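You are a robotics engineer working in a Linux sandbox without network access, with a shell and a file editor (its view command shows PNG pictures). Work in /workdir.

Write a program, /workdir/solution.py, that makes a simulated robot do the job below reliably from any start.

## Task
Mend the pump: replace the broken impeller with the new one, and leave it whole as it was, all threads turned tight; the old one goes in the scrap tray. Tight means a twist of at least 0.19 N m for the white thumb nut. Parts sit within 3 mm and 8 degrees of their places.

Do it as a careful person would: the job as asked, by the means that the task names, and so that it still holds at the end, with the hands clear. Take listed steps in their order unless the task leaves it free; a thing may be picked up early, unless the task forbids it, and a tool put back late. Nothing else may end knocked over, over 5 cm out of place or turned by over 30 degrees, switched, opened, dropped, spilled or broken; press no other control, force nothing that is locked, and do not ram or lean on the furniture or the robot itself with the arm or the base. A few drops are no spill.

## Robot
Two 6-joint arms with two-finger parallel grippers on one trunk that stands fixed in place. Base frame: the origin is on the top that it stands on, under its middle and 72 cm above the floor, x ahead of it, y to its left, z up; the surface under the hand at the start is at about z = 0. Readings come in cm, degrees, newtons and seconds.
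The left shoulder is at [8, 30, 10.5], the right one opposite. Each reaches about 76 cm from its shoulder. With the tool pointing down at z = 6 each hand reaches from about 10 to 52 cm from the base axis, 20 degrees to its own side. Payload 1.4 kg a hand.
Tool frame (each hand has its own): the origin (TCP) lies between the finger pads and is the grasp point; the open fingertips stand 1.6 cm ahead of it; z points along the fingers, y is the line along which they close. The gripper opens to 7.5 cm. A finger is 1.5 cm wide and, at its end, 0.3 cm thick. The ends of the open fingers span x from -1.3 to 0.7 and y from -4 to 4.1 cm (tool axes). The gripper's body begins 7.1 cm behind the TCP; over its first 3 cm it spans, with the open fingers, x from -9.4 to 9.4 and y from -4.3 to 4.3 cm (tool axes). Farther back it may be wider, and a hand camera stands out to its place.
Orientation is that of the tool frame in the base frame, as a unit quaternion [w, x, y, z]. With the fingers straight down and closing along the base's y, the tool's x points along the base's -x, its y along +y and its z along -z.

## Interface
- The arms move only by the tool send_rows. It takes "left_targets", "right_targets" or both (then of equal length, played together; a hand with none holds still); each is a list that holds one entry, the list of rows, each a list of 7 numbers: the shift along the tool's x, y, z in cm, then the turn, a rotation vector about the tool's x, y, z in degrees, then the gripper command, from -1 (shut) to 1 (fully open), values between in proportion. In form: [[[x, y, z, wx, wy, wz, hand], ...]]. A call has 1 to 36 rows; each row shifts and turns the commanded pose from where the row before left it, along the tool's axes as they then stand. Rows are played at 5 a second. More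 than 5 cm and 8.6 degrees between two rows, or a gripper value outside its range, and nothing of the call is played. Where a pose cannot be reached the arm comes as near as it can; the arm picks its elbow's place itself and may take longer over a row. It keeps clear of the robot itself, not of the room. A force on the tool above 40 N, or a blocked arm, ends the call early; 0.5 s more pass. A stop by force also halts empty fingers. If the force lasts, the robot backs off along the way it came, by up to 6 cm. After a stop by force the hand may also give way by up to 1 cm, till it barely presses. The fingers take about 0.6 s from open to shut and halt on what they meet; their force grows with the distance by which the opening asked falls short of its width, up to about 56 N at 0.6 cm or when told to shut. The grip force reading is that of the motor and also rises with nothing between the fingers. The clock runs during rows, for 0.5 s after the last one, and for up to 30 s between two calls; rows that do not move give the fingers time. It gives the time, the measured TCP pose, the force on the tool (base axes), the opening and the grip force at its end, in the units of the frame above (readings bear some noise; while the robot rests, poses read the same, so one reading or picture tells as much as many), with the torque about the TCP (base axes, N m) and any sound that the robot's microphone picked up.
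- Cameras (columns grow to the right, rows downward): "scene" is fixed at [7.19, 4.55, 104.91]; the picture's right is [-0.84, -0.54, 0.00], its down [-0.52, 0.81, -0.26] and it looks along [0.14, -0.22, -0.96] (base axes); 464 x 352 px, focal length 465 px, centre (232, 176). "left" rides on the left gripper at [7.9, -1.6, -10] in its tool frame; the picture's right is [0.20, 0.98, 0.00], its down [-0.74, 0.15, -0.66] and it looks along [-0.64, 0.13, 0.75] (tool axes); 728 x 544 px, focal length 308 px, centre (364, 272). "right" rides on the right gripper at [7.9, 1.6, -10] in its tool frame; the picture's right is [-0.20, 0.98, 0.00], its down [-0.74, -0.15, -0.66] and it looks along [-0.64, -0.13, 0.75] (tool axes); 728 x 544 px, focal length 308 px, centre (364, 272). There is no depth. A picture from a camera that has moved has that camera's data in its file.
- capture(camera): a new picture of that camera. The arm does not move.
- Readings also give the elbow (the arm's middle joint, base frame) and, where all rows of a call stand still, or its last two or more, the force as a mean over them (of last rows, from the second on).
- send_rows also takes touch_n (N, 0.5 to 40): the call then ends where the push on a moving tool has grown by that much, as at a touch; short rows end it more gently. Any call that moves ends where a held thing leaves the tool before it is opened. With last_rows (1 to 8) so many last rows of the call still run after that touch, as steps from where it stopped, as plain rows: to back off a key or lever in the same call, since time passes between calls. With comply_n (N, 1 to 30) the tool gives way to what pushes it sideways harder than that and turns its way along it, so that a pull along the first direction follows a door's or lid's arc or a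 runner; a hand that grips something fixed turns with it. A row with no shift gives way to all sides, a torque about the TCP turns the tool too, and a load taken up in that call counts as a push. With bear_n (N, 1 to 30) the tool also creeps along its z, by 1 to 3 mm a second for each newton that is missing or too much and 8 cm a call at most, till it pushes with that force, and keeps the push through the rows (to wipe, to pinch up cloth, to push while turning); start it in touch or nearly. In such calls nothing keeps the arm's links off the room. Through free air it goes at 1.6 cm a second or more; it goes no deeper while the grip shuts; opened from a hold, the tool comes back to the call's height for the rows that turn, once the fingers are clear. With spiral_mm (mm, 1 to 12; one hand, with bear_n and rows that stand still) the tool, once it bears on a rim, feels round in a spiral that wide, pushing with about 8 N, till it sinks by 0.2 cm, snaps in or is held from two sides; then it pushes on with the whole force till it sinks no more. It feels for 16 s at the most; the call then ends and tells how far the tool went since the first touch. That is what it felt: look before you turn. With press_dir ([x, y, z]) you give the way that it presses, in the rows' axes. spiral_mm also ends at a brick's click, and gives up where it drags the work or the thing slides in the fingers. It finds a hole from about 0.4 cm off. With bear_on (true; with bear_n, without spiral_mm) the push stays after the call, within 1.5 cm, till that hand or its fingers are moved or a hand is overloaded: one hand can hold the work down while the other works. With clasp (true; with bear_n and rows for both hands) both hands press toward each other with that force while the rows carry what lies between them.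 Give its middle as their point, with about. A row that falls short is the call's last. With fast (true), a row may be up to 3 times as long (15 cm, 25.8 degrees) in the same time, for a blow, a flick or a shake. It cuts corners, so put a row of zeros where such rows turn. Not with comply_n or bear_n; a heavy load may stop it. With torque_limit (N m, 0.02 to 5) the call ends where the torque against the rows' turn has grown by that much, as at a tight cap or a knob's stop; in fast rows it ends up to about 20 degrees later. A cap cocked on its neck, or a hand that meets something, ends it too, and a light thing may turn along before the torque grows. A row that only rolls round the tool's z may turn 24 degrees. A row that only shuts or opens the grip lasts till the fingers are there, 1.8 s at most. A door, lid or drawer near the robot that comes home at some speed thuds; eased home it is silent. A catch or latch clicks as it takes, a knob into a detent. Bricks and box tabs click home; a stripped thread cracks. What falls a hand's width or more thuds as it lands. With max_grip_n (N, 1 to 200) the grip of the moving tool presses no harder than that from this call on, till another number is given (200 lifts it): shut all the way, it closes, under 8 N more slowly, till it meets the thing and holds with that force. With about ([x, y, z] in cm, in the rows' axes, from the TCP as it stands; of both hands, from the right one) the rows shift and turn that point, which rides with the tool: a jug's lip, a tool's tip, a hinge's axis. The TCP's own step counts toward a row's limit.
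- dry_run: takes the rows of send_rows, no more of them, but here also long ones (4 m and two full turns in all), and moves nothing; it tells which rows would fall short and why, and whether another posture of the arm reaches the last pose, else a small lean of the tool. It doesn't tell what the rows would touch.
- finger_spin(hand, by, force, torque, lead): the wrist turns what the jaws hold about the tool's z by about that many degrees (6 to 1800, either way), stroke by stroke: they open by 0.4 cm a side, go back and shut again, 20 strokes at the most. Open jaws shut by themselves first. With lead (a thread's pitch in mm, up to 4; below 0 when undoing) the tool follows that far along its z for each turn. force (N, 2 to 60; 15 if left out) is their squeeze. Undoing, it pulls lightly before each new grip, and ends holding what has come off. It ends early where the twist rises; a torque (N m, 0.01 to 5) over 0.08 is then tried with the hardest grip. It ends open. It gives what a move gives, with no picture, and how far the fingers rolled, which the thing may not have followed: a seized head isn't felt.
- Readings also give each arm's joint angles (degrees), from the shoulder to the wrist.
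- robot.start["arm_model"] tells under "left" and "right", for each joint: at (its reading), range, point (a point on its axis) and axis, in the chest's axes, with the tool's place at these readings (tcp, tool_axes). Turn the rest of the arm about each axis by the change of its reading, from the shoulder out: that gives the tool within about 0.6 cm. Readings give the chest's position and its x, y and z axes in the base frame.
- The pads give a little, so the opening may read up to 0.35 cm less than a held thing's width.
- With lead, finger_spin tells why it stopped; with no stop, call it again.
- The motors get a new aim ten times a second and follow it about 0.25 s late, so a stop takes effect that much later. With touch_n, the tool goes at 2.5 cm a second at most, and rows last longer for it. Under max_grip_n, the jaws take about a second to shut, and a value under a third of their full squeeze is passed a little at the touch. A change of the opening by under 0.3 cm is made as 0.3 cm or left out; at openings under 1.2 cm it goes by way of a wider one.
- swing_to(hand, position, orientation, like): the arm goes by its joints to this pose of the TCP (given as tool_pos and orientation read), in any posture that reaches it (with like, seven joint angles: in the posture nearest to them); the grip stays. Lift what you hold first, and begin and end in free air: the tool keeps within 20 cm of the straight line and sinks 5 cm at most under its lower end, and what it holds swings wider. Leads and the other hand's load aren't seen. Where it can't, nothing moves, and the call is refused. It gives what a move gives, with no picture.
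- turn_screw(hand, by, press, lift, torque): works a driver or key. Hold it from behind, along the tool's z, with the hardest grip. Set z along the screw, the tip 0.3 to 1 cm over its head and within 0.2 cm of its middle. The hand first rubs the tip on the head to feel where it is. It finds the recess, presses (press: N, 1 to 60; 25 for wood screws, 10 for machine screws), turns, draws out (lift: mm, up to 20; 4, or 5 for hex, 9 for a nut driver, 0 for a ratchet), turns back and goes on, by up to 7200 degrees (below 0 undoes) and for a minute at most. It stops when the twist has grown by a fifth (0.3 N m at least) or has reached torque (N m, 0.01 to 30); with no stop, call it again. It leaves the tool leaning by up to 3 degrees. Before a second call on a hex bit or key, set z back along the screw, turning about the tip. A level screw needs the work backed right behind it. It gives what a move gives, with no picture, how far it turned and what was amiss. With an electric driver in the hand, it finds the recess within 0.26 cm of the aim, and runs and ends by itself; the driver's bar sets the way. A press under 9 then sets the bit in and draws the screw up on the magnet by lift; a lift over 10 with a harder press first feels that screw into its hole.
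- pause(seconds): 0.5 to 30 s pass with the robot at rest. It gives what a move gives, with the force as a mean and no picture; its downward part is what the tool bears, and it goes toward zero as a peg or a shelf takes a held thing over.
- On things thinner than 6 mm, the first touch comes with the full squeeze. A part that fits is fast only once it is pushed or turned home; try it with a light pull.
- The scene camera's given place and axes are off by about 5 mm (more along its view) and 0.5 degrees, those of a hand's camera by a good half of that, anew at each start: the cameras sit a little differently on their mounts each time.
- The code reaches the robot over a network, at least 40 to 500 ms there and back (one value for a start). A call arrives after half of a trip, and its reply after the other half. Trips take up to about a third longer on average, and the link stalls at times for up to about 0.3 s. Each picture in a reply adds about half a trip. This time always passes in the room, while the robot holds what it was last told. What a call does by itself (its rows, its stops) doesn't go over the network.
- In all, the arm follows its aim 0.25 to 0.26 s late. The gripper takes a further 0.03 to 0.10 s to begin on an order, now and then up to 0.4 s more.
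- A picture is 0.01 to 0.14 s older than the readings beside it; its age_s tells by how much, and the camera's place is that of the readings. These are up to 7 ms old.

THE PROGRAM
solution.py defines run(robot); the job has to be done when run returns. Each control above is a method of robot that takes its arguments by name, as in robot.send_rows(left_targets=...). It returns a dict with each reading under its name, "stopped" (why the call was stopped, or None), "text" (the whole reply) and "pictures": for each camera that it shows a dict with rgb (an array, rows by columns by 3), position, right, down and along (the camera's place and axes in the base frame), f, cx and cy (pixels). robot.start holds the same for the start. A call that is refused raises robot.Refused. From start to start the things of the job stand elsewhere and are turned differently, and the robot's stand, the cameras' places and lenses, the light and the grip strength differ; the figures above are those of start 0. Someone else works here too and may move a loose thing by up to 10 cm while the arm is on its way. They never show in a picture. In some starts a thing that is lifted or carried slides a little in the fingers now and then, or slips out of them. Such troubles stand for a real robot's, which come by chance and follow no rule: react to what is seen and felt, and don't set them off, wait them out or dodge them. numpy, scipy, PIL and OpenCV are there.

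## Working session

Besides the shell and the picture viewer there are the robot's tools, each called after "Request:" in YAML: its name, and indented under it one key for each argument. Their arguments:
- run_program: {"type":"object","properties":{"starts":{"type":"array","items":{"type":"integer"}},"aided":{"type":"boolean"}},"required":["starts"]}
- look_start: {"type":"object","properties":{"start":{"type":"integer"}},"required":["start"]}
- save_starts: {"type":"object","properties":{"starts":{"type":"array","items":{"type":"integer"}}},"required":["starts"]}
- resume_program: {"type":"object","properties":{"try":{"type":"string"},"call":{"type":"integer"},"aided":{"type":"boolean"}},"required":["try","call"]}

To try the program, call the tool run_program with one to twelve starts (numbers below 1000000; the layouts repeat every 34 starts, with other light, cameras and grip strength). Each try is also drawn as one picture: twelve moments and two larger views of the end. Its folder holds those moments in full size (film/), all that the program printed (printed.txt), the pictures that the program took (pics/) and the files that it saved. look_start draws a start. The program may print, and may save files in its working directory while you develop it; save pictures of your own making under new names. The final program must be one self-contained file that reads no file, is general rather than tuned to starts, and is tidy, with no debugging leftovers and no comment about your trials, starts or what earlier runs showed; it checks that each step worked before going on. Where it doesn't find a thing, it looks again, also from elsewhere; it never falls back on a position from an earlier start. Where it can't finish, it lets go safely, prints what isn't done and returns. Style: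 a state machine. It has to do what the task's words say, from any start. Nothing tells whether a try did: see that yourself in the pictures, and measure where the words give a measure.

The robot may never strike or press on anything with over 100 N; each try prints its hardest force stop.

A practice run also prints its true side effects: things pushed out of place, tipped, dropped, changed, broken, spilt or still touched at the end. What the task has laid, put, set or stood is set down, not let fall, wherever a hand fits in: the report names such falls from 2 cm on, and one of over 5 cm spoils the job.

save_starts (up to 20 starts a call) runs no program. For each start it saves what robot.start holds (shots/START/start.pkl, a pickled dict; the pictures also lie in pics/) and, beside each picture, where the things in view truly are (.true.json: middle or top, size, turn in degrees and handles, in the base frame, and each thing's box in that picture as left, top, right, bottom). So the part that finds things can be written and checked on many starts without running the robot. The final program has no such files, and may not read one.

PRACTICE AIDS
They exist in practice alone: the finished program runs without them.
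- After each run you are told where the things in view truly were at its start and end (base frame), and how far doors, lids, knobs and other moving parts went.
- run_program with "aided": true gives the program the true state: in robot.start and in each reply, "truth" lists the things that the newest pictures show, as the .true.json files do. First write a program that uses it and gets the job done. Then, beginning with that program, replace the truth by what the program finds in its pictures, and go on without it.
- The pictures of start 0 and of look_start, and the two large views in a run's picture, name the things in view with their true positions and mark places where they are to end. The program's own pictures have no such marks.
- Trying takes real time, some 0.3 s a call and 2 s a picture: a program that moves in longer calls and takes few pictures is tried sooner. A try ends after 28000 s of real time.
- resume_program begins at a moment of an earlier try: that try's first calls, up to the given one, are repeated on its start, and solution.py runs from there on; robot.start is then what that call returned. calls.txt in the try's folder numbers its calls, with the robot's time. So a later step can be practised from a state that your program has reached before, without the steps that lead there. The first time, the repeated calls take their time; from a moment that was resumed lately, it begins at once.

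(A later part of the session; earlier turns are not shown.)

```bash
cd /workdir && cat src/f2_handler.py
```

```text
# ---------------------------------------------------------------- loose parts

class Way(NamedTuple):
    """A way for the hand to a spot on the bench."""
    yaw: float
    lean: float
    start: np.ndarray  # a tool pose near the spot, at the usual lean
    snags: int

    def at(self, x, y, z):
        return gripping(x, y, z, self.yaw, self.lean)

    def about(self, part, lift=0.0):
        """The tool pose with the fingers round a part, however it lies, or this far over that."""
        x, y, z = apply(part.place, (0, 0, part.hold + 0.6))
        return self.at(x, y, max(z - 0.6, part.lowest(part.place) + 0.3) + lift)


class Handler(Mover):
    """It also finds, picks up and sets down the parts that lie on the bench."""

    # ---- finding

    def make_out(self, view, part, spots, spacing):
        """The best fit of a part near any of the spots, whichever way it lies; None if there is none."""
        fits = [fit for tilt in (0, *part.tilts)
                for fit in view.hunt(part.outline, spots, spacing, part.attitudes(tilt), part.leeway, 12, 3)]
        if part.small:
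            fits = [view.find(part.outline, fit.place, (0.5, 0.5, 0.5, 0.3, 0.3, 10), 6,
                              view.depths(apply(fit.place, part.outline.middle), np.linspace(-0.6, 0.6, 5)))
                    for fit in fits if fit.support > 0.3]
        elif fits and fits[0].score < 0.7:
            propped = spread_over((0.3, 0.9, 1.5), range(-20, 21, 10), (-10, 0, 10))
            fits += [view.find(part.outline, fit.place, (3, 3, 1.5, 20, 20, 10), 40, propped, 8) for fit in fits[:7:3]]
        fits.sort(key=lambda fit: 0.25 * view.filled(part.outline, fit.place) - fit.support)
        log("  made out", [(round(f.support, 2), round(view.filled(part.outline, f.place), 2), round(tilt_of(f.place)), f.place[:2, 3].round(1)) for f in fits[:6]])
        return next((fit for fit in fits if self.bench.is_part(view, part, fit)), None)

    def see_part(self, part):
        """Update the pose of a part that lies under the hand from a picture."""
        arm, bench = self.arm, self.bench
        view, floor = arm.look(), bench.floor(part.spot)
        if part.small:
            fit = view.find(part.outline, part.place, part.leeway, 50)
        else:
            fit = view.locate(part.outline, part.place, 0.68, part.yaws if part.period < 360 else (0,))
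        if not bench.is_part(view, part, fit) or (part.fallen and part.small):
            fit = self.make_out(view, part, [np.array([*part.spot, floor])], 6)
        log(part.name, view, fit)
        if fit is None:
            part.lost = part.fallen = True
            raise Trouble(f"the {part.name} is not where it was")
        part.place = fit.place
        if not part.small and tilt_of(fit.place) < (5 if arm.sightings else 9) and bench.floor(part.spot) < 1:
            part.place = levelled(arm.learn(view, part.outline, fit.place, bench.floor(part.spot)), 1.5)

    def outlooks(self, centre, spots):
        """Tool poses to search round a centre from, each with how well it shows each of the spots."""
        arm, bench = self.arm, self.bench
        solids, in_pump = bench.pump_outline().solids, inv(bench.pump)
        for radius, swing, roll, lean in product(range(16, 41, 6), range(-60, 61, 20), range(-100, 101, 50), (0, 15)):
            out = self.outward(centre) + swing
            tool = gripping(*(arm.base + polar(radius, out)), 14, out + roll, lean)
            if abs(out) < 100 and self.is_free(tool):
                view = arm.prospect(tool)
                hidden = behind_cylinders(apply(in_pump, spots + (0, 0, 0.5)), apply(in_pump, view.eye), solids)
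                whole = np.all([view.shows(spots + (*polar(2, angle), 0.5)) for angle in range(0, 360, 90)], 0)
                yield tool, (whole & ~hidden) * np.interp(np.linalg.norm(spots - view.eye, axis=1), (25, 38), (1, 0))

    def search(self, part):
        """Look for a lost part from one place after another, the likeliest first; whether it was found."""
        arm, bench, centre = self.arm, self.bench, part.spot
        spots = [spot for spot in grid((0, 52), (-62, 62), 4) if apply(inv(bench.leaflet), spot)[0] < 0]
        spots += [apply(bench.pump, (*spot, 0)) for spot in (*STUDS, (0, 0))]
        spots = np.array([(*spot[:2], bench.floor(spot)) for spot in spots])
        odds = 1 / (1 + (np.linalg.norm(spots[:, :2] - centre, axis=1) / 8) ** 3)
        outlooks = list(self.outlooks(centre, spots))
        arm.go(7.5)
        for _ in range(min(7, len(outlooks))):
            tool, seen = max(outlooks, key=lambda outlook: odds @ outlook[1])
            self.travel(tool)
            view = arm.look()
            fit = self.make_out(view, part, spots[seen > 0], 4)
            log("search", view, fit)
            if fit:
                part.place, part.lost = fit.place, False
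                return True
            odds *= 1 - 0.9 * seen
        return False

    # ---- picking up

    def snags(self, tool, part):
        """How many points of the open hand would come close to other things than the part."""
        fingers, hand = apply(tool, finger_points(part.width + 2.6)), apply(tool, HAND)
        return self.bench.snags(fingers, part, 0.2) + self.bench.snags(hand, part, 1.5)

    def pick_yaw(self, part, for_pump):
        """The yaw to grip a standing part at, such that the hand can also bring it to its seat; None if there is none."""
        spot, seat = part.spot, self.bench.pump @ part.seat
        low, high = self.heights_at(spot, part)
        options = []
        for roll in range(-100, 101, 10):
            yaw = self.outward(spot) + roll
            there = wrap(yaw + yaw_of(seat) - yaw_of(part.place) - self.outward(seat[:3, 3]), part.period)
            cost = roll ** 2 + for_pump * there ** 2 + 1e4 * self.snags(gripping(*spot, low, yaw), part)
            options.append((cost, yaw, self.outward(seat[:3, 3]) + there))
        at_seat = (seat[2, 3] + part.hold, self.bench.ceiling + part.hold) if for_pump and part.period == 360 else ()
        return next((yaw for _, yaw, there in sorted(options)
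                     if self.can_reach(spot, (low, high), yaw) and self.can_reach(seat[:2, 3], at_seat, there)), None)

    def lies_as_thought(self, part):
        """See how a part lies; whether that is much as it was taken to lie."""
        spot, place = part.spot, part.place
        self.see_part(part)
        return norm(part.spot - spot) < 2.5 and tilt_of(inv(place) @ part.place) < 15

    def approach(self, part, tool):
        self.arm.go(part.width + 2.6)
        self.travel(tool)
        return self.lies_as_thought(part)

    def shut_on(self, part, place):
        """Shut the fingers on a part that lies at this pose."""
        arm = self.arm
        arm.go(0.0, 2)
        log("shut", arm)
        if abs(arm.gap - part.width) > 0.35:
            raise Trouble(f"the fingers did not get the {part.name}")
        part.held = inv(arm.tool) @ place
        part.held[1, 3] -= apply(part.held, (0, 0, part.hold + 0.6))[1]
        part.place, part.fitted, part.fallen, part.gripped, self.load = None, False, False, part.held, part

    def pick_up(self, part, for_pump=True):
        """Take a part up from where it lies, upright."""
        for _ in range(12):
            yaw = self.pick_yaw(part, for_pump) if part.standing else None
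            hover = self.bench.floor(part.spot) + part.height + (1.8 if self.arm.sightings else 4)
            if yaw is None:
                self.retrieve(part)
            elif self.approach(part, gripping(*part.spot, hover, yaw)):
                break
        else:
            raise Trouble(f"the {part.name} does not stand still and upright")
        self.glide(part.grasp(yaw, part.height + 1.2 - part.hold), 1, part.grasp(yaw, 0.6), 3, shift=1)
        self.see_part(part)
        if not part.standing:
            raise Trouble(f"the {part.name} has fallen over")
        self.arm.settle(part.grasp(yaw), 0.12, 1.0)
        self.shut_on(part, part.place)
        self.glide(shifted(self.arm.aim, (0, 0, 1.5)), 1, shift=0.75)

    def ways_to(self, spot, yaw, part):
        """The leans at which the hand can take or leave a part at this spot and yaw, each with a pose to come from."""
        low = self.heights_at(spot, part)[0]
        for start in (spot - polar(back, yaw) for back in (0, 4, 8, -4)):
            hover = max(self.bench.floor(start), self.bench.floor(spot)) + part.height + 2
            if self.can_reach(start, (hover, self.heights_at(start, part)[1]), yaw):
                return [Way(yaw, lean, gripping(*start, hover, yaw), self.snags(gripping(*spot, low + 0.2, yaw, lean), part))
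                        for lean in range(-38, 43, 5) if self.can_reach(spot, (low, hover), yaw, lean)]
        return []

    def takes(self, part):
        """The ways in which the hand can take a part as it lies."""
        if 30 < tilt_of(part.place) < 150:
            yaws = bearing(part.place[:2, 2]) + np.array([0, 180, -20, 20, 160, 200])
        else:
            yaws = self.outward(part.spot) + np.array(self.ROLLS)
        return [way for yaw in yaws for way in self.ways_to(part.spot, yaw, part)]

    def leaves(self, spot, part):
        """The ways in which the hand can leave a part at a spot, at the yaw that allows most."""
        choices = (self.ways_to(spot, self.outward(spot) + roll, part) for roll in (70, -70, 90, -90, 50, -50, 0))
        return max(([way for way in ways if not way.snags] for ways in choices), key=len)

    def retrieve(self, part):
        """Take up a part that has fallen over or lies awkwardly, and set it down as upright as the wrist allows."""
        arm, berth = self.arm, self.free_spot(part, leans=8 if part.standing else 15)

        def cost(ways):
            take, leave = ways
            tilt = tilt_of(leaning(leave.lean) @ inv(gripping(0, 0, 0, take.yaw, take.lean)) @ part.place)
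            return tilt + 0.05 * abs(take.lean - 15) + 30 * take.snags

        take, leave = min(product(self.takes(part), self.leaves(berth, part)), key=cost, default=(None, None))
        if take is None:
            raise Trouble(f"the fingers do not get at the {part.name}")
        log("retrieve", (take.yaw, take.lean, take.snags, leave.yaw, leave.lean, round(cost((take, leave))), berth))
        if not self.approach(part, take.start):
            return
        self.glide(take.about(part, part.height + 1.4), 1, take.about(part, 0.6), 3, shift=1)
        if not self.lies_as_thought(part):
            self.glide(take.about(part, part.height + 1.4), take.start, 1, shift=1)
            return
        arm.settle(take.about(part), 0.12, 1.0)
        clear = take.about(part, part.height + 1.7)
        self.shut_on(part, part.place)
        self.glide(clear, take.start, 1, shift=1)
        self.travel(leave.start, 1)
        self.glide(leave.at(*berth, part.height + 1.7), 1, leave.at(*berth, part.hold + 1.7), 2, shift=1)
        self.let_down(0.0)
        self.glide(part.width + 2.6, leave.start, 1)
        part.fallen, part.period = True, 30 if part.small else part.period

    # ---- setting down

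    def free_spot(self, part, other=None, leans=0):
        """Keep a clear spot for a part that this arm reaches, best at so many leans, and also the other arm, if any."""
        bench, workers = self.bench, [self, other] if other else [self]
        pump = bench.pump[:2, 3]

        def suits(spot):
            return (norm(spot - pump) > 13 and bench.elbow_room(spot, part) > part.radius + 0.5
                    and all(worker.reaches(spot, part) for worker in workers))

        def merit(spot):
            room = min(bench.elbow_room(spot, part) - max(part.radius, 2.5), 3.0)
            return room - 0.05 * norm(spot - pump) - 0.04 * max(abs(norm(spot - w.arm.base) - 31) for w in workers)

        def freedom(spot):
            return leans and min(len(self.leaves(spot, part)), leans)

        if part.berth is None or not suits(part.berth) or freedom(part.berth) < leans:
            spots = [spot[:2] for spot in grid((12, 47), (-46, 46), 1.5)]
            spots = [s for s in spots if norm(s - pump) > 14 and all(20 < norm(s - w.arm.base) < 48 for w in workers)]
            best = islice(filter(suits, sorted(spots, key=merit, reverse=True)), 0, 4 * leans + 1, 3)
            part.berth = max(best, key=freedom, default=None)
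        if part.berth is None:
            raise Trouble(f"there is no room to lay down the {part.name}")
        return part.berth

    def hold_over(self, spot):
        """Carry the load over a spot; gives a picture from there."""
        part = self.load
        yaw = self.best_yaw(spot, self.heights_at(spot, part))
        if yaw is None:
            raise Trouble(f"the place for the {part.name} is out of reach")
        self.travel(gripping(*spot, self.bench.floor(spot) + part.height + self.hang - part.hold + 1.0, yaw), 3)
        view = self.arm.look()
        self.see_load(view)
        return view

    def let_down(self, floor):
        """Lower the load till it touches the floor, let go and lift the hand."""
        part, arm = self.load, self.arm
        for _ in range(3):
            foot = part.lowest(arm.tool @ part.held) - floor
            stop = self.move(shifted(arm.aim, (0, 0, -max(foot, 0) - 0.8)), 2, shift=0.15, touch_n=6)
            log("touch", arm)
            if stop and part.lowest(arm.tool @ part.held) < floor + 0.7:
                break
        part.place, self.load = levelled(arm.tool @ part.held, part.outline.middle[2]), None
        part.place[2, 3] = np.clip(part.place[2, 3], floor - 0.25, floor + 0.25)
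        arm.go(part.width + 1.6, 1, shifted(arm.aim, (0, 0, part.height - part.hold + 1.2)), 4, shift=1.5)

    def set_down(self, spot):
        """Stand the load, which is held over this spot, on it, and see that it is there."""
        part, arm, floor = self.load, self.arm, self.bench.floor(spot)
        facing = yaw_of(arm.tool @ part.held)
        tools = (upright(*spot, floor, facing + roll) @ inv(part.held) for roll in self.ROLLS)
        level = next(filter(self.is_free, tools), None)
        if level is None:
            part.fallen = True
        else:
            self.glide(shifted(level, (0, 0, 1.2)), 1, shift=1)
        self.let_down(floor)
        self.see_part(part)

    def lay_down(self, other=None):
        """Set the load down on the table, where this arm and the other one, if any, can reach it."""
        spot = self.free_spot(self.load, other)
        self.hold_over(spot)
        self.set_down(spot)
```

```bash
cd /workdir && cat src/f3_fitter.py
```

```text
# ---------------------------------------------------------------- work on the pump

class Fitter(Handler):
    """It also takes the parts off the pump and fits them on again."""

    THREAD = 6 * 360  # degrees from a nut's seat to the end of its stud
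    PITCH = 0.1
    TIGHT = 0.40      # N m as read; the wrist's own friction is about 0.07 of it

    def back_off(self):
        """Take the hand straight up from where a step has failed. A part that sticks in the pump is left there."""
        arm, part = self.arm, self.load
        if not part:
            arm.go(min(arm.gap + 1.5, 7.5))
        rise = self.bench.passing_height(self.grip[:2, 3]) + self.hang - self.grip[2, 3]
        if rise > 0 and self.move(shifted(arm.tool, (0, 0, rise)), 2, shift=0.5, touch_n=20) and part:
            if norm((arm.tool @ part.held - self.bench.pump @ part.seat)[:3, 3]) < part.entry + 0.3:
                self.leave_in_pump()

    # ---- the cover, the cap and the impellers

    def take_out(self, part):
        """Draw a part straight up out of the pump. For a cap that sits tight, the other hand holds the pump down."""
        arm, bench = self.arm, self.bench
        z, clear = part.seat[2, 3] + part.hold, 13.0 + part.hold
        yaws = [self.outward(bench.pump[:3, 3]) + roll for roll in self.ROLLS]
        yaws = [yaw for yaw in yaws if self.can_reach(bench.pump[:2, 3], (z, clear), yaw)]
        if not yaws:
            raise Trouble(f"the {part.name} is out of reach")
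        roomy = (yaw for yaw in yaws if self.other.way_to_rim(gripping(*bench.pump[:2, 3], z, yaw)))
        yaw = next(roomy, yaws[0]) if part is bench.cap else yaws[0]
        arm.go(part.width + 2.0)
        self.come_over((0, 0), bench.ceiling, yaw)
        self.glide(gripping(*bench.pump[:2, 3], z + 1, yaw), 3, shift=1.5)
        self.see_pump()
        x, y, floor = bench.pump[:3, 3]
        arm.settle(gripping(x, y, floor + z + part.proud, yaw), 0.12, 1.0)
        self.shut_on(part, shifted(bench.pump @ part.seat, (0, 0, part.proud)))
        part.proud = 0.0
        free = self.draws(0.35)
        if not free and part is bench.cap:
            with self.other.holding_pump_down():
                free = self.draws(0.7)
        if not free:
            self.leave_in_pump()
            raise Trouble(f"the {part.name} does not come out")
        self.glide(gripping(x, y, floor + clear, yaw), 3, shift=0.6)
        self.see_load(arm.look())

    def draws(self, give):
        """Pull the load up, a little harder each time; whether it came free before the pump gave by this much."""
        arm, before = self.arm, self.arm.tool
        for lift in np.arange(0.7, 2.1, 0.15):
            stop = self.move(shifted(before, (0, 0, lift)), 2, shift=0.25)
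            went, pull = (arm.tool - before)[:3, 3], -arm.force[2]
            log("drawn", arm)
            if pull < 9 and went[2] > 0.4:
                return True
            if stop or pull > 32 or (pull > 9 and norm(went) > give):
                break
        self.move(before, 2, shift=0.3)
        return False

    def bearing_down(self, tool):
        """The commands, ever deeper, by which the tool bears down from this pose without shoving forward."""
        step = np.array([*polar(-0.35, bearing(tool[:2, 2])), -0.7])
        commands = (shifted(tool, k * step) for k in range(1, 9))
        return list(takewhile(lambda command: self.arm.attains(command, 1) is not None, commands))

    def way_to_rim(self, other_tool):
        """Tool poses that lay the shut fingers on the housing's rim, between two studs and clear of the other arm."""
        pump, obstacle = self.bench.pump, self.other.arm.body(self.other.arm.solve(other_tool))
        options = []
        for turn, lean, roll in product(range(-50, 51, 10), (55, 64, 73), (-90, -72, 72, 90)):
            yaw = self.outward(pump[:3, 3]) + turn
            tips = shifted(upright(*polar(-2.8, yaw), RIM, yaw), pump[:3, 3]) @ pose(turn=(0, -lean, 0))
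            tool = tips @ FLIP @ pose((0, 0, -1.6), (0, 0, roll))
            aside = min(norm(apply(inv(pump) @ tool, (-1.2, 0, -1.4))[:2] - stud) for stud in STUDS)
            if aside > 2.3 and (room := self.room(tool, obstacle)) > 1.5:
                depth = min(len(self.bearing_down(tool)), 6)
                options.append((min(room, 3.5) + 2 * min(aside, 3.5) + abs(roll) / 90 + depth, tool))
        for _, tool in sorted(options, key=lambda option: -option[0]):
            back = tool @ pose((0, 0, -8))
            outlook = shifted(back, (0, 0, max(17.5 - (back @ self.arm.mount)[2, 3], 1.2)))
            way = [*self.curve(self.folded_pose(self.widest), outlook), shifted(tool @ pose((0, 0, -3)), (0, 0, 1.2))]
            if all(self.room(step, obstacle) > 1.5 for step in way[::-1]):
                return [*way, tool]
        return None

    def misreading(self):
        """What takes true poses at the pump to those that this arm reads, by a look at the pump from the side."""
        view, pump, shape = self.arm.look(), self.bench.pump, self.bench.pump_outline()
        steps = [depth + turn for depth in view.depths(apply(pump, shape.middle), range(-3, 4))
                 for turn in spread_over(tilt=range(-9, 10, 3), yaw=range(-8, 9, 4))]
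        fit = view.find(shape, pump, (3, 3, 3, 8, 8, 8), 110, steps, 20)
        log("aside", view, fit)
        log("  off by", displacement(pump, fit.place, shape.middle))
        if fit.score < 0.5 or norm(displacement(pump, fit.place, shape.middle)[:3]) > 6:
            raise Trouble(f"the {self.arm.side} camera does not find the pump's rim")
        return fit.place @ inv(pump)

    @contextmanager
    def holding_pump_down(self):
        """Press on the housing's rim with the shut fingers, while the other hand pulls."""
        arm, way = self.arm, self.way_to_rim(self.other.arm.read)
        if way is None:
            raise Trouble("there is no room to hold the pump down")
        self.swing_folded(self.widest)
        *way, near, rim = way
        try:
            self.glide(0.0, *way, 4, turn=14)
            error = self.misreading()
            rim = error @ rim
            way += [error @ near, shifted(rim, (0, 0, 1.2))]
            self.glide(*way[-2:], 2, shift=1.5)
            for command in self.bearing_down(rim):
                self.glide(command, 2, shift=0.5)
                log("holding", (offset(rim, arm.tool), arm.force))
                if (rim - arm.tool)[2, 3] > 1.8:
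                    raise Trouble("the fingers have missed the pump's rim")
                if arm.force[2] > 13:
                    break
            yield
        finally:
            reached = np.argmin([norm((arm.tool - tool)[:3, 3]) for tool in (*way, rim)])
            first, *rest = way[max(reached - 1, 0)::-1]
            self.glide(first, 2, shift=1)
            self.glide(*rest, self.folded_pose(self.widest), 7.5, turn=14)
            self.park()

    def come_over(self, point, z, yaw):
        """Bring the empty hand over a point of the pump, as a picture from there shows it."""
        for _ in range(3):
            spot = apply(self.bench.pump, (*point[:2], 0))[:2]
            self.travel(gripping(*spot, z, yaw))
            self.see_pump(learn=True)
            if norm(apply(self.bench.pump, (*point[:2], 0))[:2] - spot) < 1.0:
                return
        raise Moved("the pump does not stay in its place")

    def over(self, goal, height):
        """The tool pose that holds the load this high over a pose in the pump."""
        return shifted(self.bench.pump @ goal, (0, 0, height)) @ inv(self.load.held)

    def height_over(self, goal):
        return float((self.arm.tool @ self.load.held - self.bench.pump @ goal)[2, 3])

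    def bring(self):
        """Carry the load over its seat; gives the nearest pose in the pump in which it fits."""
        part, bench = self.load, self.bench
        seat = bench.pump @ part.seat
        facing = yaw_of(gripping(0, 0, 0, self.outward(seat[:3, 3])) @ part.held) - yaw_of(seat)
        goals = [part.seat @ upright(0, 0, 0, facing + wrap(-facing, part.period) + k * part.period)
                 for k in (0, -1, 1, -2, 2, -3, 3)]
        top = bench.ceiling - part.seat[2, 3]
        goal = next((g for g in goals if self.is_free(self.over(g, 0)) and self.is_free(self.over(g, top))), goals[0])
        outside = [tool for tool in self.best_route(self.over(goal, top))
                   if norm((tool @ part.held - bench.pump)[:2, 3]) > part.radius + 7]
        if outside and not part.small:
            self.travel(outside[-1], 2)
            self.check_load()
        self.travel(self.over(goal, top))
        self.see_pump(self.check_load(), learn=True)
        return goal

    def line_up(self, goal):
        """Hold the load just over its stud or shaft, by pictures that show both."""
        arm, height = self.arm, self.load.entry + 0.35
        self.glide(self.over(goal, height + 0.5), 2, shift=1.5)
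        for _ in range(4):
            arm.settle(self.over(goal, height))
            self.see_pump(self.check_load())
            log("lined", (offset(self.bench.pump @ goal, arm.tool @ self.load.held), arm.reply["clock"]))
            if norm((self.over(goal, height) - arm.tool)[:2, 3]) < 0.1:
                break

    def press(self, goal, force, seconds, **options):
        """Push the load straight down; gives its height over the goal."""
        self.arm.push(force, seconds, **options)
        self.check_grip()
        log("press", self.arm)
        log("height", round(self.height_over(goal), 2))
        return self.height_over(goal)

    def enter(self, goal, in_doubt=False):
        """Bring the load down onto its stud or shaft, feeling round for it if need be; whether it went on.

        A picture misjudges depth most. Where the load lands beside its hole, the height of landing tells by how much.
        """
        entry, aim = self.load.entry, goal
        for spiral in (5, 7, 9):
            self.line_up(aim)
            height = landed = self.press(goal, 5, 1.4)
            if landed > entry - 0.1 or in_doubt:
                height = self.press(goal, 8, 1, spiral_mm=spiral)
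            if height < max(entry - 0.1, landed - 0.18):
                return True
            self.move(shifted(self.arm.aim, (0, 0, 0.9)), 2, shift=0.3)
            too_far = 1.15 * np.clip(landed - entry, -0.3, 0.3)
            aim = shifted(goal, (*polar(-too_far, yaw_of(self.grip) - yaw_of(self.bench.pump)), 0))
        return False

    def fit_in(self, push):
        """Put the load on its shaft or studs and push it home."""
        part = self.load
        goal = self.bring()
        if not self.enter(goal):
            raise Trouble(f"the {part.name} does not go on")
        if self.press(goal, push, 1.5 + 0.6 * self.height_over(goal)) > 0.35:
            self.press(goal, min(push + 6, 30), 1, spiral_mm=4)
        if self.height_over(goal) > 0.5:
            raise Trouble(f"the {part.name} does not go home")
        self.leave_in_pump()

    def leave_in_pump(self):
        part, arm = self.load, self.arm
        part.fitted, part.berth, self.load = True, None, None
        arm.go(part.width + 1.6, 1, shifted(arm.aim, (0, 0, part.height - part.hold + 0.8)), 4, shift=1.5)

    def is_home(self, part):
        """See from over a fitted part how far it stands proud of its seat."""
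        view = self.arm.look()
        self.see_pump(view)
        seat, steps = self.bench.pump @ part.seat, spread_over(z=np.arange(-0.2, part.entry + 0.4, 0.1))
        fit = view.find(part.outline, seat, (0.05, 0.05, 1, 1, 1, 3), 0, steps)
        log("seated", view, fit)
        log("proud", offset(seat, fit.place))
        part.proud = max(offset(seat, fit.place)[2], 0.0) if fit.score > 0.4 else 0.0
        return fit.score > 0.4 and part.proud < 0.2

    # ---- the thumb nuts

    def stud(self, nut):
        """The point at which the fingertips hold a nut on its stud."""
        rise = self.PITCH * np.clip(nut.undone, 0, self.THREAD) / 360
        return apply(self.bench.pump @ nut.seat, (0, 0, nut.hold + rise))

    def swing(self, nut):
        """The least, middle and greatest yaw at which the hand can turn a nut on its stud."""
        centre = self.stud(nut)
        middle = self.best_yaw(centre, (8.7, 13.8))
        if middle is None:
            raise Trouble(f"{nut.name} is out of reach")
        ends = []
        for way in (-10, 10):
            yaw = middle
            while abs(yaw + way - self.outward(centre)) < 101 and self.can_reach(centre, (8.7, 10.6), yaw + way):
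                yaw += way
            ends.append(yaw)
        if ends[1] - ends[0] < 30:
            raise Trouble(f"there is no room to turn {nut.name}")
        return ends[0], middle, ends[1]

    def yaw_about(self, centre):
        """The hand's yaw, counted from the direction of a point from the arm's foot."""
        return self.outward(centre) + wrap(yaw_of(self.grip) - self.outward(centre))

    def arc(self, centre, z, yaw, rate, start=None):
        """Tool poses round an upright line to this height and yaw, from the hand's own or the start's."""
        start = start or (self.grip[2, 3], self.yaw_about(centre))
        count = int(np.ceil(abs(yaw - start[1]) / rate + 1e-6))
        return [gripping(*centre[:2], *step) for step in np.linspace(start, (z, yaw), count + 1)[1:]]

    def stroke(self, nut, start, end, look=False, rate=14, **options):
        """Turn the open hand to the yaw start, grip the nut and turn it to the yaw end; gives why it stopped."""
        centre = self.stud(nut)
        ready = [3.9, *self.arc(centre, centre[2], start, 22), 2]
        if look:
            self.glide(*ready, 2, turn=24)
            self.see_pump()
            centre = self.stud(nut)
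            ready = [gripping(*centre, start)]
        rise = self.PITCH * (end - start) / 360
        turning = [*self.arc(centre, centre[2] + rise, end, rate, (centre[2], start)), 1]
        if options:
            self.glide(*ready, 0.0, turn=24)
            stop = self.move(*turning, turn=rate + 0.4, **options)
        else:
            stop = self.glide(*ready, 0.0, *turning, turn=24)
        log("stroke", self.arm)
        if abs(self.arm.gap - nut.width) > 0.35:
            raise Trouble(f"the fingers did not get {nut.name}")
        nut.undone = max(nut.undone + self.yaw_about(centre) - start, 0.0)
        return stop

    def comes_off(self):
        """Pull lightly on the gripped nut; whether it follows."""
        before, aim = self.grip[2, 3], self.arm.aim
        for lift, least in ((0.45, 0.2), (0.9, 0.55)):
            self.move(shifted(aim, (0, 0, lift + before - (aim @ inv(LEANING))[2, 3])), 2, shift=0.25)
            log("pull", self.arm)
            if self.grip[2, 3] - before < least or self.arm.force[2] < -7:
                self.move(aim)
                return False
        return True

    def reach_down_to(self, nut, middle, yaw):
        """Bring the open fingers round a nut on its stud, at this yaw."""
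        self.arm.go(4.0)
        self.come_over(nut.seat[:2, 3], 12.5, middle)
        centre = self.stud(nut)
        self.glide(*self.arc(centre, 10.8, yaw, 20), 2, turn=24)
        self.glide(gripping(*centre, yaw), 1, shift=1)

    def unscrew(self, nut):
        """Turn a nut off its stud and lift it."""
        low, middle, high = self.swing(nut)
        self.reach_down_to(nut, middle, low)
        for count in range(int(1.5 * self.THREAD / (high - low))):
            self.stroke(nut, low, high, look=count % 4 == 1)
            if nut.undone > self.THREAD - 280 and self.comes_off():
                break
        else:
            raise Trouble(f"{nut.name} does not come off")
        nut.fitted, nut.undone, self.load = False, self.THREAD, nut
        nut.held = nut.gripped = inv(LEANING) @ upright(0, 0, -nut.hold)
        centre, z = self.stud(nut), self.grip[2, 3] + 0.5
        self.glide(gripping(*centre[:2], z, high), *self.arc(centre, 13.8, middle, 14, (z, high)), 1, turn=24)

    def start_thread(self):
        """Set the nut in the hand on its stud and turn it till it holds."""
        nut, arm = self.load, self.arm
        low, middle, high = self.swing(nut)
        start, end = min(middle + 60, high), max(middle - 60, low)
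        self.bring()
        for attempt in range(4):
            self.glide(*self.arc(self.stud(nut), 10.8, start, 14), 2, turn=24)
            facing = yaw_of(arm.tool @ nut.held) - yaw_of(self.bench.pump)
            if not self.enter(nut.seat @ upright(0, 0, 0, facing), in_doubt=attempt > 0):
                break
            axis = pose((arm.tool @ nut.held)[:3, 3])
            turns = [upright(0, 0, self.PITCH * angle / 360 - 0.1, angle)
                     for angle in np.linspace(0, end - start, int((start - end) / 12) + 1)]
            self.move(*(axis @ turn @ inv(axis) @ arm.aim for turn in turns), 1, turn=24)
            log("started", arm)
            if not self.comes_off():
                nut.fitted, nut.berth, nut.undone, self.load = True, None, self.THREAD + end - start, None
                return
        raise Trouble(f"{nut.name} does not take its thread")

    def run_down(self, nut):
        """Turn a started nut till it bears on the cover."""
        low, _, high = self.swing(nut)
        for count in range(int(1.5 * self.THREAD / (high - low))):
            rate = 8 if nut.undone - (high - low) < 320 else 14
            if self.stroke(nut, high, low, count % 4 == 0, rate, torque_limit=0.25):
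                log("undone", round(nut.undone))
                return
        raise Trouble(f"{nut.name} does not come to its seat")

    def tighten(self, nut):
        """Turn a seated nut on in small steps till the wrist feels it tight."""
        arm = self.arm
        low, middle, high = self.swing(nut)
        start = min(max(middle + 20, low + 70), high)
        self.stroke(nut, start, start - 4, rate=4)
        centre = self.stud(nut)
        for yaw in np.arange(start - 8, low - 1, -3.0):
            self.move(gripping(*centre, yaw), 1)
            log("twist", arm)
            if arm.torque[2] > self.TIGHT:
                break
        else:
            raise Trouble(f"{nut.name} does not get tight")
        arm.go(4.0, 1, gripping(*centre[:2], centre[2] + 2.2, yaw), 4, shift=1.5)
```

```bash
cd /workdir && cat src/g_job.py src/e_bench.py
```

```text
# ---------------------------------------------------------------- the job, as a state machine

class Job:
    """Each state is a method that does one step, checks it and gives the next state.

    When a step fails, the recovery states bring hands and parts into order and then take it up again.
    """

    TRIES = 7

    def __init__(self, robot):
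        self.robot, self.bench = robot, Bench()
        self.workers = [Fitter(Arm(robot, side), self.bench) for side in ("right", "left")]
        self.main, self.helper = self.workers
        self.main.other, self.helper.other = self.helper, self.main
        self.done = set()           # the parts that are where they are to end
        self.surveyed = False       # whether the pump and the trays are known to be where they were seen
        self.state = self.survey
        self.step = self.fetch_spare  # the state of the job itself that is due
        self.failures = 0

    def run(self):
        while self.state:
            log("STATE", self)
            try:
                working = self.state == self.step
                self.state = self.state()
                if working:
                    self.step, self.failures = self.state, 0
            except Exception as trouble:
                log("TRACE", trouble)
                print(f"{self.state.__name__}: {trouble}")
                self.surveyed &= not isinstance(trouble, Moved)
                self.failures += 1
                self.state = self.back_off if self.failures < self.TRIES else self.give_up

    def use(self, worker):
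        """Make way for an arm."""
        worker.other.park()
        worker.unfold()
        worker.check_camera()
        return worker

    def fetch(self, part, worker, for_pump=True):
        """Have an arm pick a part up; if it lies beyond that arm's reach, the other sets it nearer."""
        self.bring_near(part, worker)
        self.use(worker).pick_up(part, for_pump)

    def bring_near(self, part, worker):
        able = [w for w in self.workers if part.standing and w.reaches(part.spot, part)]
        if worker not in able and (able or not worker.takes(part)):
            self.use(worker.other).pick_up(part, for_pump=False)
            worker.other.lay_down(worker)

    # ---- getting ready

    def look(self):
        return View(self.robot.capture(camera="scene")["pictures"]["scene"])

    def survey(self):
        """Find the things on the table, moving the arms where they hide one."""
        bench, first = self.bench, self.bench.leaflet is None or self.bench.shelf is None
        missing = [bench.find_pump, bench.scrap.find, bench.spares.find] + [bench.find_leaflet] * first
        for worker, inward in [(None, 0), *((worker, inward) for inward in (0, 30, 60) for worker in self.workers)]:
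            if worker and (worker.arm.side == "right" or bench.shelf is not None):
                worker.stand_by(inward, 20)
            for look in [self.look] + ([worker.arm.look] if inward else []):
                view = look()
                missing = [find for find in missing if not find(view)]
                if first:
                    bench.place_shelf()
                if not missing:
                    return self.get_ready
        raise Moved("the pump, the leaflet or a tray is not to be seen")

    def get_ready(self):
        """Give the pump to the nearer arm, and calibrate that arm on it."""
        bench, from_afar = self.bench, self.bench.pump
        self.main, self.helper = sorted(self.workers, key=lambda w: norm(bench.pump[:2, 3] - w.arm.base))
        for worker in self.workers:
            worker.waiting = worker.arm.body(worker.arm.solve(worker.folded_pose(worker.rest_azimuth)))
        self.use(self.main).calibrate()
        shift = (*(bench.pump - from_afar)[:2, 3], 0)
        for tray in (bench.scrap, bench.spares):
            tray.place = shifted(tray.place, shift) if norm(shift) < 3.5 else tray.place
        if bench.new.gripped is None:
            bench.new.place = bench.spares.place @ pose((0, 0, Tray.FLOOR))
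        self.surveyed = True
        return self.put_in_order

    def scrap_spot(self, worker):
        """A spot in the scrap tray that this arm reaches, or None."""
        centre = self.bench.scrap.place[:2, 3]
        spots = (centre - polar(nearer, worker.outward(centre)) for nearer in (0, 2))
        return next((spot for spot in spots if worker.reaches(spot, self.bench.old)), None)

    def fetch_spare(self):
        """Get the new impeller within the main arm's reach, and plan where the other parts will lie."""
        bench = self.bench
        self.bring_near(bench.new, self.main)
        self.use(self.main)
        if self.scrap_spot(self.main) is None:
            self.main.free_spot(bench.old, self.helper)
        for part in (bench.cover, *bench.nuts, bench.cap):
            self.main.free_spot(part)
            log("berth", part.berth)
        return self.take_off_nut

    # ---- taking the pump apart

    def take_off_nut(self):
        nut = next((nut for nut in self.bench.nuts if nut.fitted), None)
        if nut is None:
            return self.take_off_cover
        self.use(self.main).unscrew(nut)
        self.main.lay_down()
        return self.take_off_nut

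    def lay_aside(self, part, other=None):
        if part.fitted:
            self.use(self.main).take_out(part)
            self.main.lay_down(other)

    def take_off_cover(self):
        self.lay_aside(self.bench.cover)
        return self.take_off_cap

    def take_off_cap(self):
        self.lay_aside(self.bench.cap)
        return self.scrap_old_impeller

    def scrap_old_impeller(self):
        old, tray = self.bench.old, self.bench.scrap
        worker = next((w for w in (self.main, self.helper) if self.scrap_spot(w) is not None), None)
        if worker is None:
            raise Moved("the scrap tray is out of reach")
        if worker is self.helper:
            self.lay_aside(old, self.helper)
        if old.fitted:
            self.use(worker).take_out(old)
        elif not tray.holds(old):
            self.fetch(old, worker, for_pump=False)
        for _ in range(3):
            if worker.load:
                spot = self.scrap_spot(worker)
                if spot is None or not tray.find(worker.hold_over(spot)):
                    raise Moved("the scrap tray is not where it was")
                if outside_box(tray.place, (*spot, 0), 2.8, 2.8) < 0:
                    worker.set_down(spot)
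        if worker.load or not tray.holds(old):
            raise Trouble("the old impeller is not in the scrap tray")
        self.done.add(old)
        return self.fit_new_impeller

    # ---- putting it together

    def put_on(self, part, push):
        if part.fitted:
            self.use(self.main).take_out(part)
            self.main.lay_down()
        self.fetch(part, self.main)
        self.main.fit_in(push)
        if not self.main.is_home(part):
            raise Trouble(f"the {part.name} is not home")
        self.done.add(part)

    def fit_new_impeller(self):
        self.put_on(self.bench.new, 8)
        return self.fit_cap

    def fit_cap(self):
        self.put_on(self.bench.cap, 28)
        return self.fit_cover

    def fit_cover(self):
        self.put_on(self.bench.cover, 8)
        return self.screw_on_nut

    def screw_on_nut(self):
        nut = next((nut for nut in self.bench.nuts if nut not in self.done), None)
        if nut is None:
            return self.stand_clear
        main = self.use(self.main)
        if nut.fitted and self.failures > 2:
            main.unscrew(nut)
            main.lay_down()
        if nut.fitted:
            main.reach_down_to(nut, *main.swing(nut)[1:])
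        else:
            self.fetch(nut, main)
            main.start_thread()
        main.run_down(nut)
        main.tighten(nut)
        if not main.is_home(nut) and nut.undone > 300:
            raise Trouble(f"{nut.name} is not home")
        self.done.add(nut)
        return self.screw_on_nut

    def stand_clear(self):
        for worker in self.workers:
            worker.park()
        print("The pump is mended.")

    # ---- when a step has failed

    def back_off(self):
        for worker in self.workers:
            if worker.arm.checked and not worker.folded:
                worker.back_off()
        return self.put_in_order if self.surveyed else self.survey

    def put_in_order(self):
        """Empty the hands, find any lost part, and take it out of the way if it lies on the pump or in a tray."""
        bench = self.bench
        for worker in self.workers:
            if worker.load:
                self.use(worker).lay_down()
        for part in bench.parts:
            if part.lost:
                workers = sorted(self.workers, key=lambda w: w.parked)
                if not any(self.use(worker).search(part) for worker in workers):
                    raise Trouble(f"the {part.name} is not to be found")
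            tray = {bench.old: bench.scrap, bench.new: bench.spares}.get(part)
            if not part.fallen or bench.floor(part.spot) == 0 or (tray and tray.holds(part)):
                continue
            if part in bench.nuts and part.standing and norm((bench.pump @ part.seat)[:2, 3] - part.spot) < 0.6:
                part.fitted, part.undone, part.place, part.fallen = True, Fitter.THREAD, None, False
                self.use(self.main).unscrew(part)
            else:
                self.fetch(part, self.main, for_pump=False)
            self.main.lay_down()
        return self.step

    def give_up(self):
        """Set down what the hands hold, take them away and say what is left to do."""
        for worker in self.workers:
            if not worker.arm.checked:
                continue
            with suppress(Exception):
                if worker.load:
                    worker.back_off()
                if worker.load:
                    worker.lay_down()
            with suppress(Exception):
                if worker.load:
                    worker.let_down(self.bench.floor(worker.grip[:2, 3]))
                worker.back_off()
                worker.park()
        left = [part.name for part in self.bench.parts if part not in self.done]
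        print(f"Stopped at {self.step.__name__}. Not done: {', '.join(left) or 'taking the hands away'}.")


def run(robot):
    Job(robot).run()
# ---------------------------------------------------------------- the bench

class Part:
    """A loose part: its looks, how it is gripped and fitted, and where it is."""

    def __init__(self, name, outline, seat, radius, height, width, hold, entry, period, yaws=(0,), tilts=(), warmth=0):
        self.name, self.outline = name, outline
        self.seat = seat      # its pose in the pump
        self.radius, self.height = radius, height
        self.width = width    # of the piece that the fingers grip
        self.hold = hold      # the height of the fingertips over its foot
        self.entry = entry    # how far over its seat it meets its stud or shaft
        self.period = period  # the turn after which it fits again
        self.yaws = yaws      # the turns at which it looks different
        self.tilts = tilts    # those at which it may come to rest after a fall
        self.warmth = warmth  # of its colour: more (1) or less (-1) than the table's, or no telling (0)
        self.small = radius < 2
        self.leeway = (1, 1, 0.05, 0.3, 0.3, 10) if self.small else (1, 1, 0.3, 1.5, 1.5, 5)  # for fits on a floor
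        self.fitted = True
        self.proud = 0.0      # how far it was seen to stand over its seat
        self.undone = 0.0     # how far a nut is turned off its seat
        self.berth = None     # the spot on the table that is kept free for it
        self.place = None     # its pose while it lies on the bench
        self.lost = False     # it is not at that place, and has to be looked for
        self.fallen = False   # it may lie there any way up
        self.gripped = None   # its pose in the tool's axes as it was gripped,
        self.held = None      # and as it was last seen there

    @property
    def spot(self):
        return apply(self.place, self.outline.middle)[:2]

    @property
    def standing(self):
        return tilt_of(self.place) < 30

    def lowest(self, place):
        return float(min(apply(place, self.outline.points)[:, 2].min(), place[2, 3]))

    def attitudes(self, tilt):
        """The poses in which it lies on a floor at this tilt, with its middle over the origin."""
        yaws = range(0, 360, 20) if 0 < tilt < 180 else yaw_of(self.place) + np.array(self.yaws)
        places = [turn @ pose(turn=(0, tilt, 0)) @ pose(-self.outline.middle) for turn in turned(yaws)]
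        return [shifted(place, (0, 0, -self.lowest(place))) for place in places]

    def grasp(self, yaw, lift=0.0):
        """The tool pose at which it is gripped where it stands, or this far over that."""
        return self.place @ gripping(0, 0, self.hold + lift, yaw - yaw_of(self.place))


class Tray:
    """A square tray, known by its colour."""

    FLOOR = 0.4

    def __init__(self, name, height, coloured):
        self.name, self.height, self.coloured = name, height, coloured
        self.place = None

    def find(self, view):
        """Look in a picture for a square of the tray's colour with bare table round it; whether it was found."""
        def cells(xs, ys):
            return np.stack(np.meshgrid(np.arange(*xs, 0.5), np.arange(*ys, 0.5), [0.7 * self.height]), -1)[:, :, 0]

        spots = cells((-2, 55), (-64, 64))
        red, blue = view.hues(spots).transpose(2, 0, 1)
        own = self.coloured(red, blue) & (np.linalg.norm(spots - view.eye, axis=2) < 1.8 * view.eye[2])
        evidence = np.where(own, 1.0, -1.0 * (red - blue > 0.4))
        matches = []
        for turn in turned(range(0, 90, 5)):
            beyond = outside_box(turn, cells((-12, 12.5), (-12, 12.5)), 7, 7)
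            match = cv2.filter2D(evidence, -1, np.where(beyond < 0, 1.0, -1.0 * (beyond < 1.5))) / (beyond < 0).sum()
            matches.append((match.max(), shifted(turn, spots.reshape(-1, 3)[match.argmax()] * (1, 1, 0))))
        score, place = max(matches, key=lambda match: match[0])
        share = own[outside_box(place, spots, 7, 7) < 0].mean()
        log(self.name, (round(float(score), 2), round(float(share), 2), place))
        found = score > 0.58 and share > 0.38
        if found:
            self.place = place
        return found

    def holds(self, part):
        """Whether the part lies flat in the tray."""
        return outside_box(self.place, (*part.spot, 0), 4.5, 4.5) < 0 and tilt_of(part.place) < 10


def is_red(red, blue):
    return (red > 0.28) & (red + blue > 0.2)


def is_blue(red, blue):
    return (blue > 0) & (blue - red > 0.13) & (red < -0.08)


class Bench:
    """What stands on the table, and the room that it leaves for a hand."""

    def __init__(self):
        self.pump = self.leaflet = self.shelf = None
        self.scrap = Tray("scrap tray", 2.5, is_red)
        self.spares = Tray("spares tray", 1.2, is_blue)
        self.nuts = [Part(f"thumb nut {k + 1}", nut_outline(), upright(*stud, NUT_SEAT), radius=1.3, height=1.5,
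                          width=2.4, hold=0.3, entry=0.8, period=30, tilts=(38, 90, 180), warmth=-1)
                     for k, stud in enumerate(STUDS)]
        self.cover = Part("cover", cover_outline(), upright(0, 0, COVER_SEAT), radius=6.4, height=4.2,
                          width=3.4, hold=1.3, entry=1.4, period=360, yaws=range(-60, 60, 5))
        self.cap = Part("cap", cap_outline(), upright(0, 0, CAP_SEAT), radius=0.9, height=1.5,
                        width=1.6, hold=0.3, entry=0.8, period=360, tilts=(90, 180), warmth=1)
        self.old, self.new = (Part(name, impeller_outline(vanes), upright(0, 0, IMPELLER_SEAT), radius=2.9, height=3.0,
                                   width=1.65, hold=1.6, entry=3.8, period=60, yaws=yaws)
                              for name, vanes, yaws in (("old impeller", (), (0,)),
                                                        ("new impeller", range(30, 360, 60), range(-30, 30, 10))))
        self.new.fitted = False
        self.parts = [*self.nuts, self.cover, self.cap, self.old, self.new]

    # ---- looks

    def pump_outline(self):
        shape = body_outline(not self.cover.fitted)
        for part in self.parts:
            if part.fitted:
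                shape.join(part.outline, part.seat, edges=part is self.cover or part in self.nuts)
        return shape

    def find_pump(self, view):
        """Look for the pump in a picture of the whole table; whether it was found."""
        fits = view.hunt(self.pump_outline(), grid((12, 44), (-32, 32), 8), 8, turned(range(0, 360, 10)),
                         (1, 1, 0.5, 0.7, 0.7, 4), 12)
        log("scene pump", [(round(fit.score, 2), f6(fit.place)) for fit in fits[:1]])
        expected = bool(fits) and self.pump is not None and norm((fits[0].place - self.pump)[:2, 3]) < 12
        found = bool(fits) and fits[0].score > (0.38 if expected else 0.55)
        if found:
            self.pump = upright(*fits[0].place[:2, 3], 0, yaw_of(fits[0].place))
        return found

    def find_leaflet(self, view):
        """Look for the leaflet that stands behind the pump; whether it was found."""
        spots = [] if self.pump is None else grid((38, 62), self.pump[1, 3] + np.array([-9, 9]), 6)
        fits = view.hunt(leaflet_outline(), spots, 6, turned(range(-24, 25, 3)), (1, 1, 0.3, 0.5, 0.5, 3), 8)
        log("scene leaflet", [(round(fit.score, 2), f6(fit.place)) for fit in fits[:1]])
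        found = bool(fits) and fits[0].score > 0.5
        if found:
            self.leaflet = upright(*fits[0].place[:2, 3], 0, yaw_of(fits[0].place))
        return found

    def is_part(self, view, part, fit):
        """Whether a fit is a good one of this part, rather than of another or of the table's grain."""
        middle = apply(fit.place, part.outline.middle)
        places = [(p, self.pump @ p.seat if p.fitted else p.place) for p in self.parts if p is not part and not p.lost]
        if any(place is not None and norm(apply(place, p.outline.middle) - middle) < 1.5 for p, place in places):
            return False
        if fit.score < 0.55 or fit.count < 0.3 * len(part.outline.points) or view.filled(part.outline, fit.place) > 0.8:
            return False
        table = np.array([s for s in grid((2, 50), (-56, 56), 4) if self.elbow_room(s[:2]) > 0.5])
        table = table[view.shows(table)]
        if not part.warmth or len(table) < 3:
            return True
        inner = middle + [(*polar(0.5 * part.radius, angle), 0) for angle in range(0, 360, 20)]
        own, wood = (np.median(view.hues(points) @ (1, -1)) for points in (inner, table))
        log("  warmth", (round(float(own), 2), round(float(wood), 2)))
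        return part.warmth * (own - wood) > 0.11

    # ---- room

    def place_shelf(self):
        """A shelf overhangs the table to the left of the job's things; work out its near corner from them."""
        marks = ((self.leaflet, (-22.6, 36.5)), (self.spares.place, (0.7, 9.5)), (self.scrap.place, (1.5, 63.5)))
        if self.spares.place is not None or self.scrap.place is not None:
            corners = [place[:2, 3] + step for place, step in marks if place is not None]
            self.shelf = np.array([*np.mean(corners, 0), 33.0])

    def shelf_room(self, spheres):
        return float((np.linalg.norm(np.maximum(self.shelf - spheres[:, :3], 0), axis=1) - spheres[:, 3]).min())

    def headroom(self, tool):
        """How far the hand's body stays from the table, the pump, the leaflet, the mast and the arms' feet."""
        points = apply(tool, HAND)
        pump = self.pump[:2, 3]
        towers = [((0, 0), 2.2, 100), ((0, 0), 5, 8), ((6, -30), 7.5, 14), ((6, 30), 7.5, 14),
                  (pump, 2.0, 12.1), (pump, 6.8, 10), (pump, 8.8, 7.5), (pump, 999, 0)]
        x, y, z = apply(inv(self.leaflet), points).T
        leaflet = np.maximum(0.47 * z - 0.88 * x, np.abs(y) - 21) - 0.5
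        return float(min(clear_of(towers, points).min(), leaflet.min()))

    def snags(self, points, ignore, gap):
        """How many of these points come nearer than gap to anything that stands on the table."""
        solids = self.pump_outline().solid(0, -5, 1.3, 6, 8).solids
        towers = [(apply(self.pump, (x, y, 0))[:2], radius, top) for x, y, radius, _, top in solids] + [((0, 0), 5, 8)]
        for part in self.parts:
            if part is not ignore and part.place is not None:
                towers += [(part.spot, part.radius, part.place[2, 3] + 1.3), (part.spot, part.width / 2, part.height)]
        close = clear_of(towers, points) < gap
        close |= (outside_box(self.pump, points, 8.4, 6.67) < gap) & (points[:, 2] < 0.75 + gap)
        for tray in (self.scrap, self.spares):
            close |= (np.abs(outside_box(tray.place, points, 6.8, 6.8)) < 0.5 + gap) & (points[:, 2] < tray.height + gap)
        return int(close.sum())

    def elbow_room(self, spot, ignore=None):
        """How far a spot on the table lies from everything that stands there or is to lie there."""
        boxes = [(self.leaflet @ pose((10, 0, 0)), 11, 22), (self.pump, 8.5, 7.5), (self.scrap.place, 7, 7),
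                 (self.spares.place, 7, 7), (pose((6, -30, 0)), 6, 11), (pose((6, 30, 0)), 6, 11)]
        gaps = [norm(spot) - 6] + [outside_box(place, (*spot, 0), *halves) for place, *halves in boxes]
        for part in self.parts:
            taken = part.berth if part.place is None else part.spot
            if taken is not None and part is not ignore:
                gaps.append(norm(spot - taken) - part.radius)
        return float(min(gaps))

    def floor(self, spot):
        """The height of what a part lies on at this spot."""
        point = (*spot[:2], 0)
        in_pump = apply(inv(self.pump), point)[:2]
        if min(norm(in_pump - stud) for stud in STUDS) < 0.6:
            return NUT_SEAT + 0.6
        if norm(in_pump) < 4:
            return NUT_SEAT if self.cover.fitted else IMPELLER_SEAT + 0.7 * (self.old.fitted or self.new.fitted)
        if any(outside_box(tray.place, point, 6.7, 6.7) < 0 for tray in (self.scrap, self.spares)):
            return Tray.FLOOR
        return 0.75 if outside_box(self.pump, point, 8.4, 6.67) < 0 else 0.0

    def passing_height(self, spot):
        """The height at which fingertips, or the foot of what they hold, pass over a spot."""
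        return float(np.interp(norm(spot - self.pump[:2, 3]), (13, 19), (self.ceiling, 6.0)))

    @property
    def ceiling(self):
        return 13.5 if self.cover.fitted else 13.0


def clear_of(towers, points):
    """How far each point lies from the nearest of these upright cylinders (foot, radius, top)."""
    return np.min([np.maximum(np.linalg.norm(points[:, :2] - foot, axis=1) - radius, points[:, 2] - top)
                   for foot, radius, top in towers], 0)


def apart(spheres, others):
    return float((cdist(spheres[:, :3], others[:, :3]) - spheres[:, 3:] - others[:, 3]).min(initial=99))


def outside_box(place, points, half_x, half_y):
    beyond = np.abs(apply(inv(place), points))[..., :2] - (half_x, half_y)
    return np.linalg.norm(np.maximum(beyond, 0), axis=-1) + np.minimum(beyond.max(-1), 0)


def levelled(place, height):
    """The upright pose with the same turn and the same point at this height."""
    x, y, z = apply(place, (0, 0, height))
    return upright(x, y, z - height, yaw_of(place))
```

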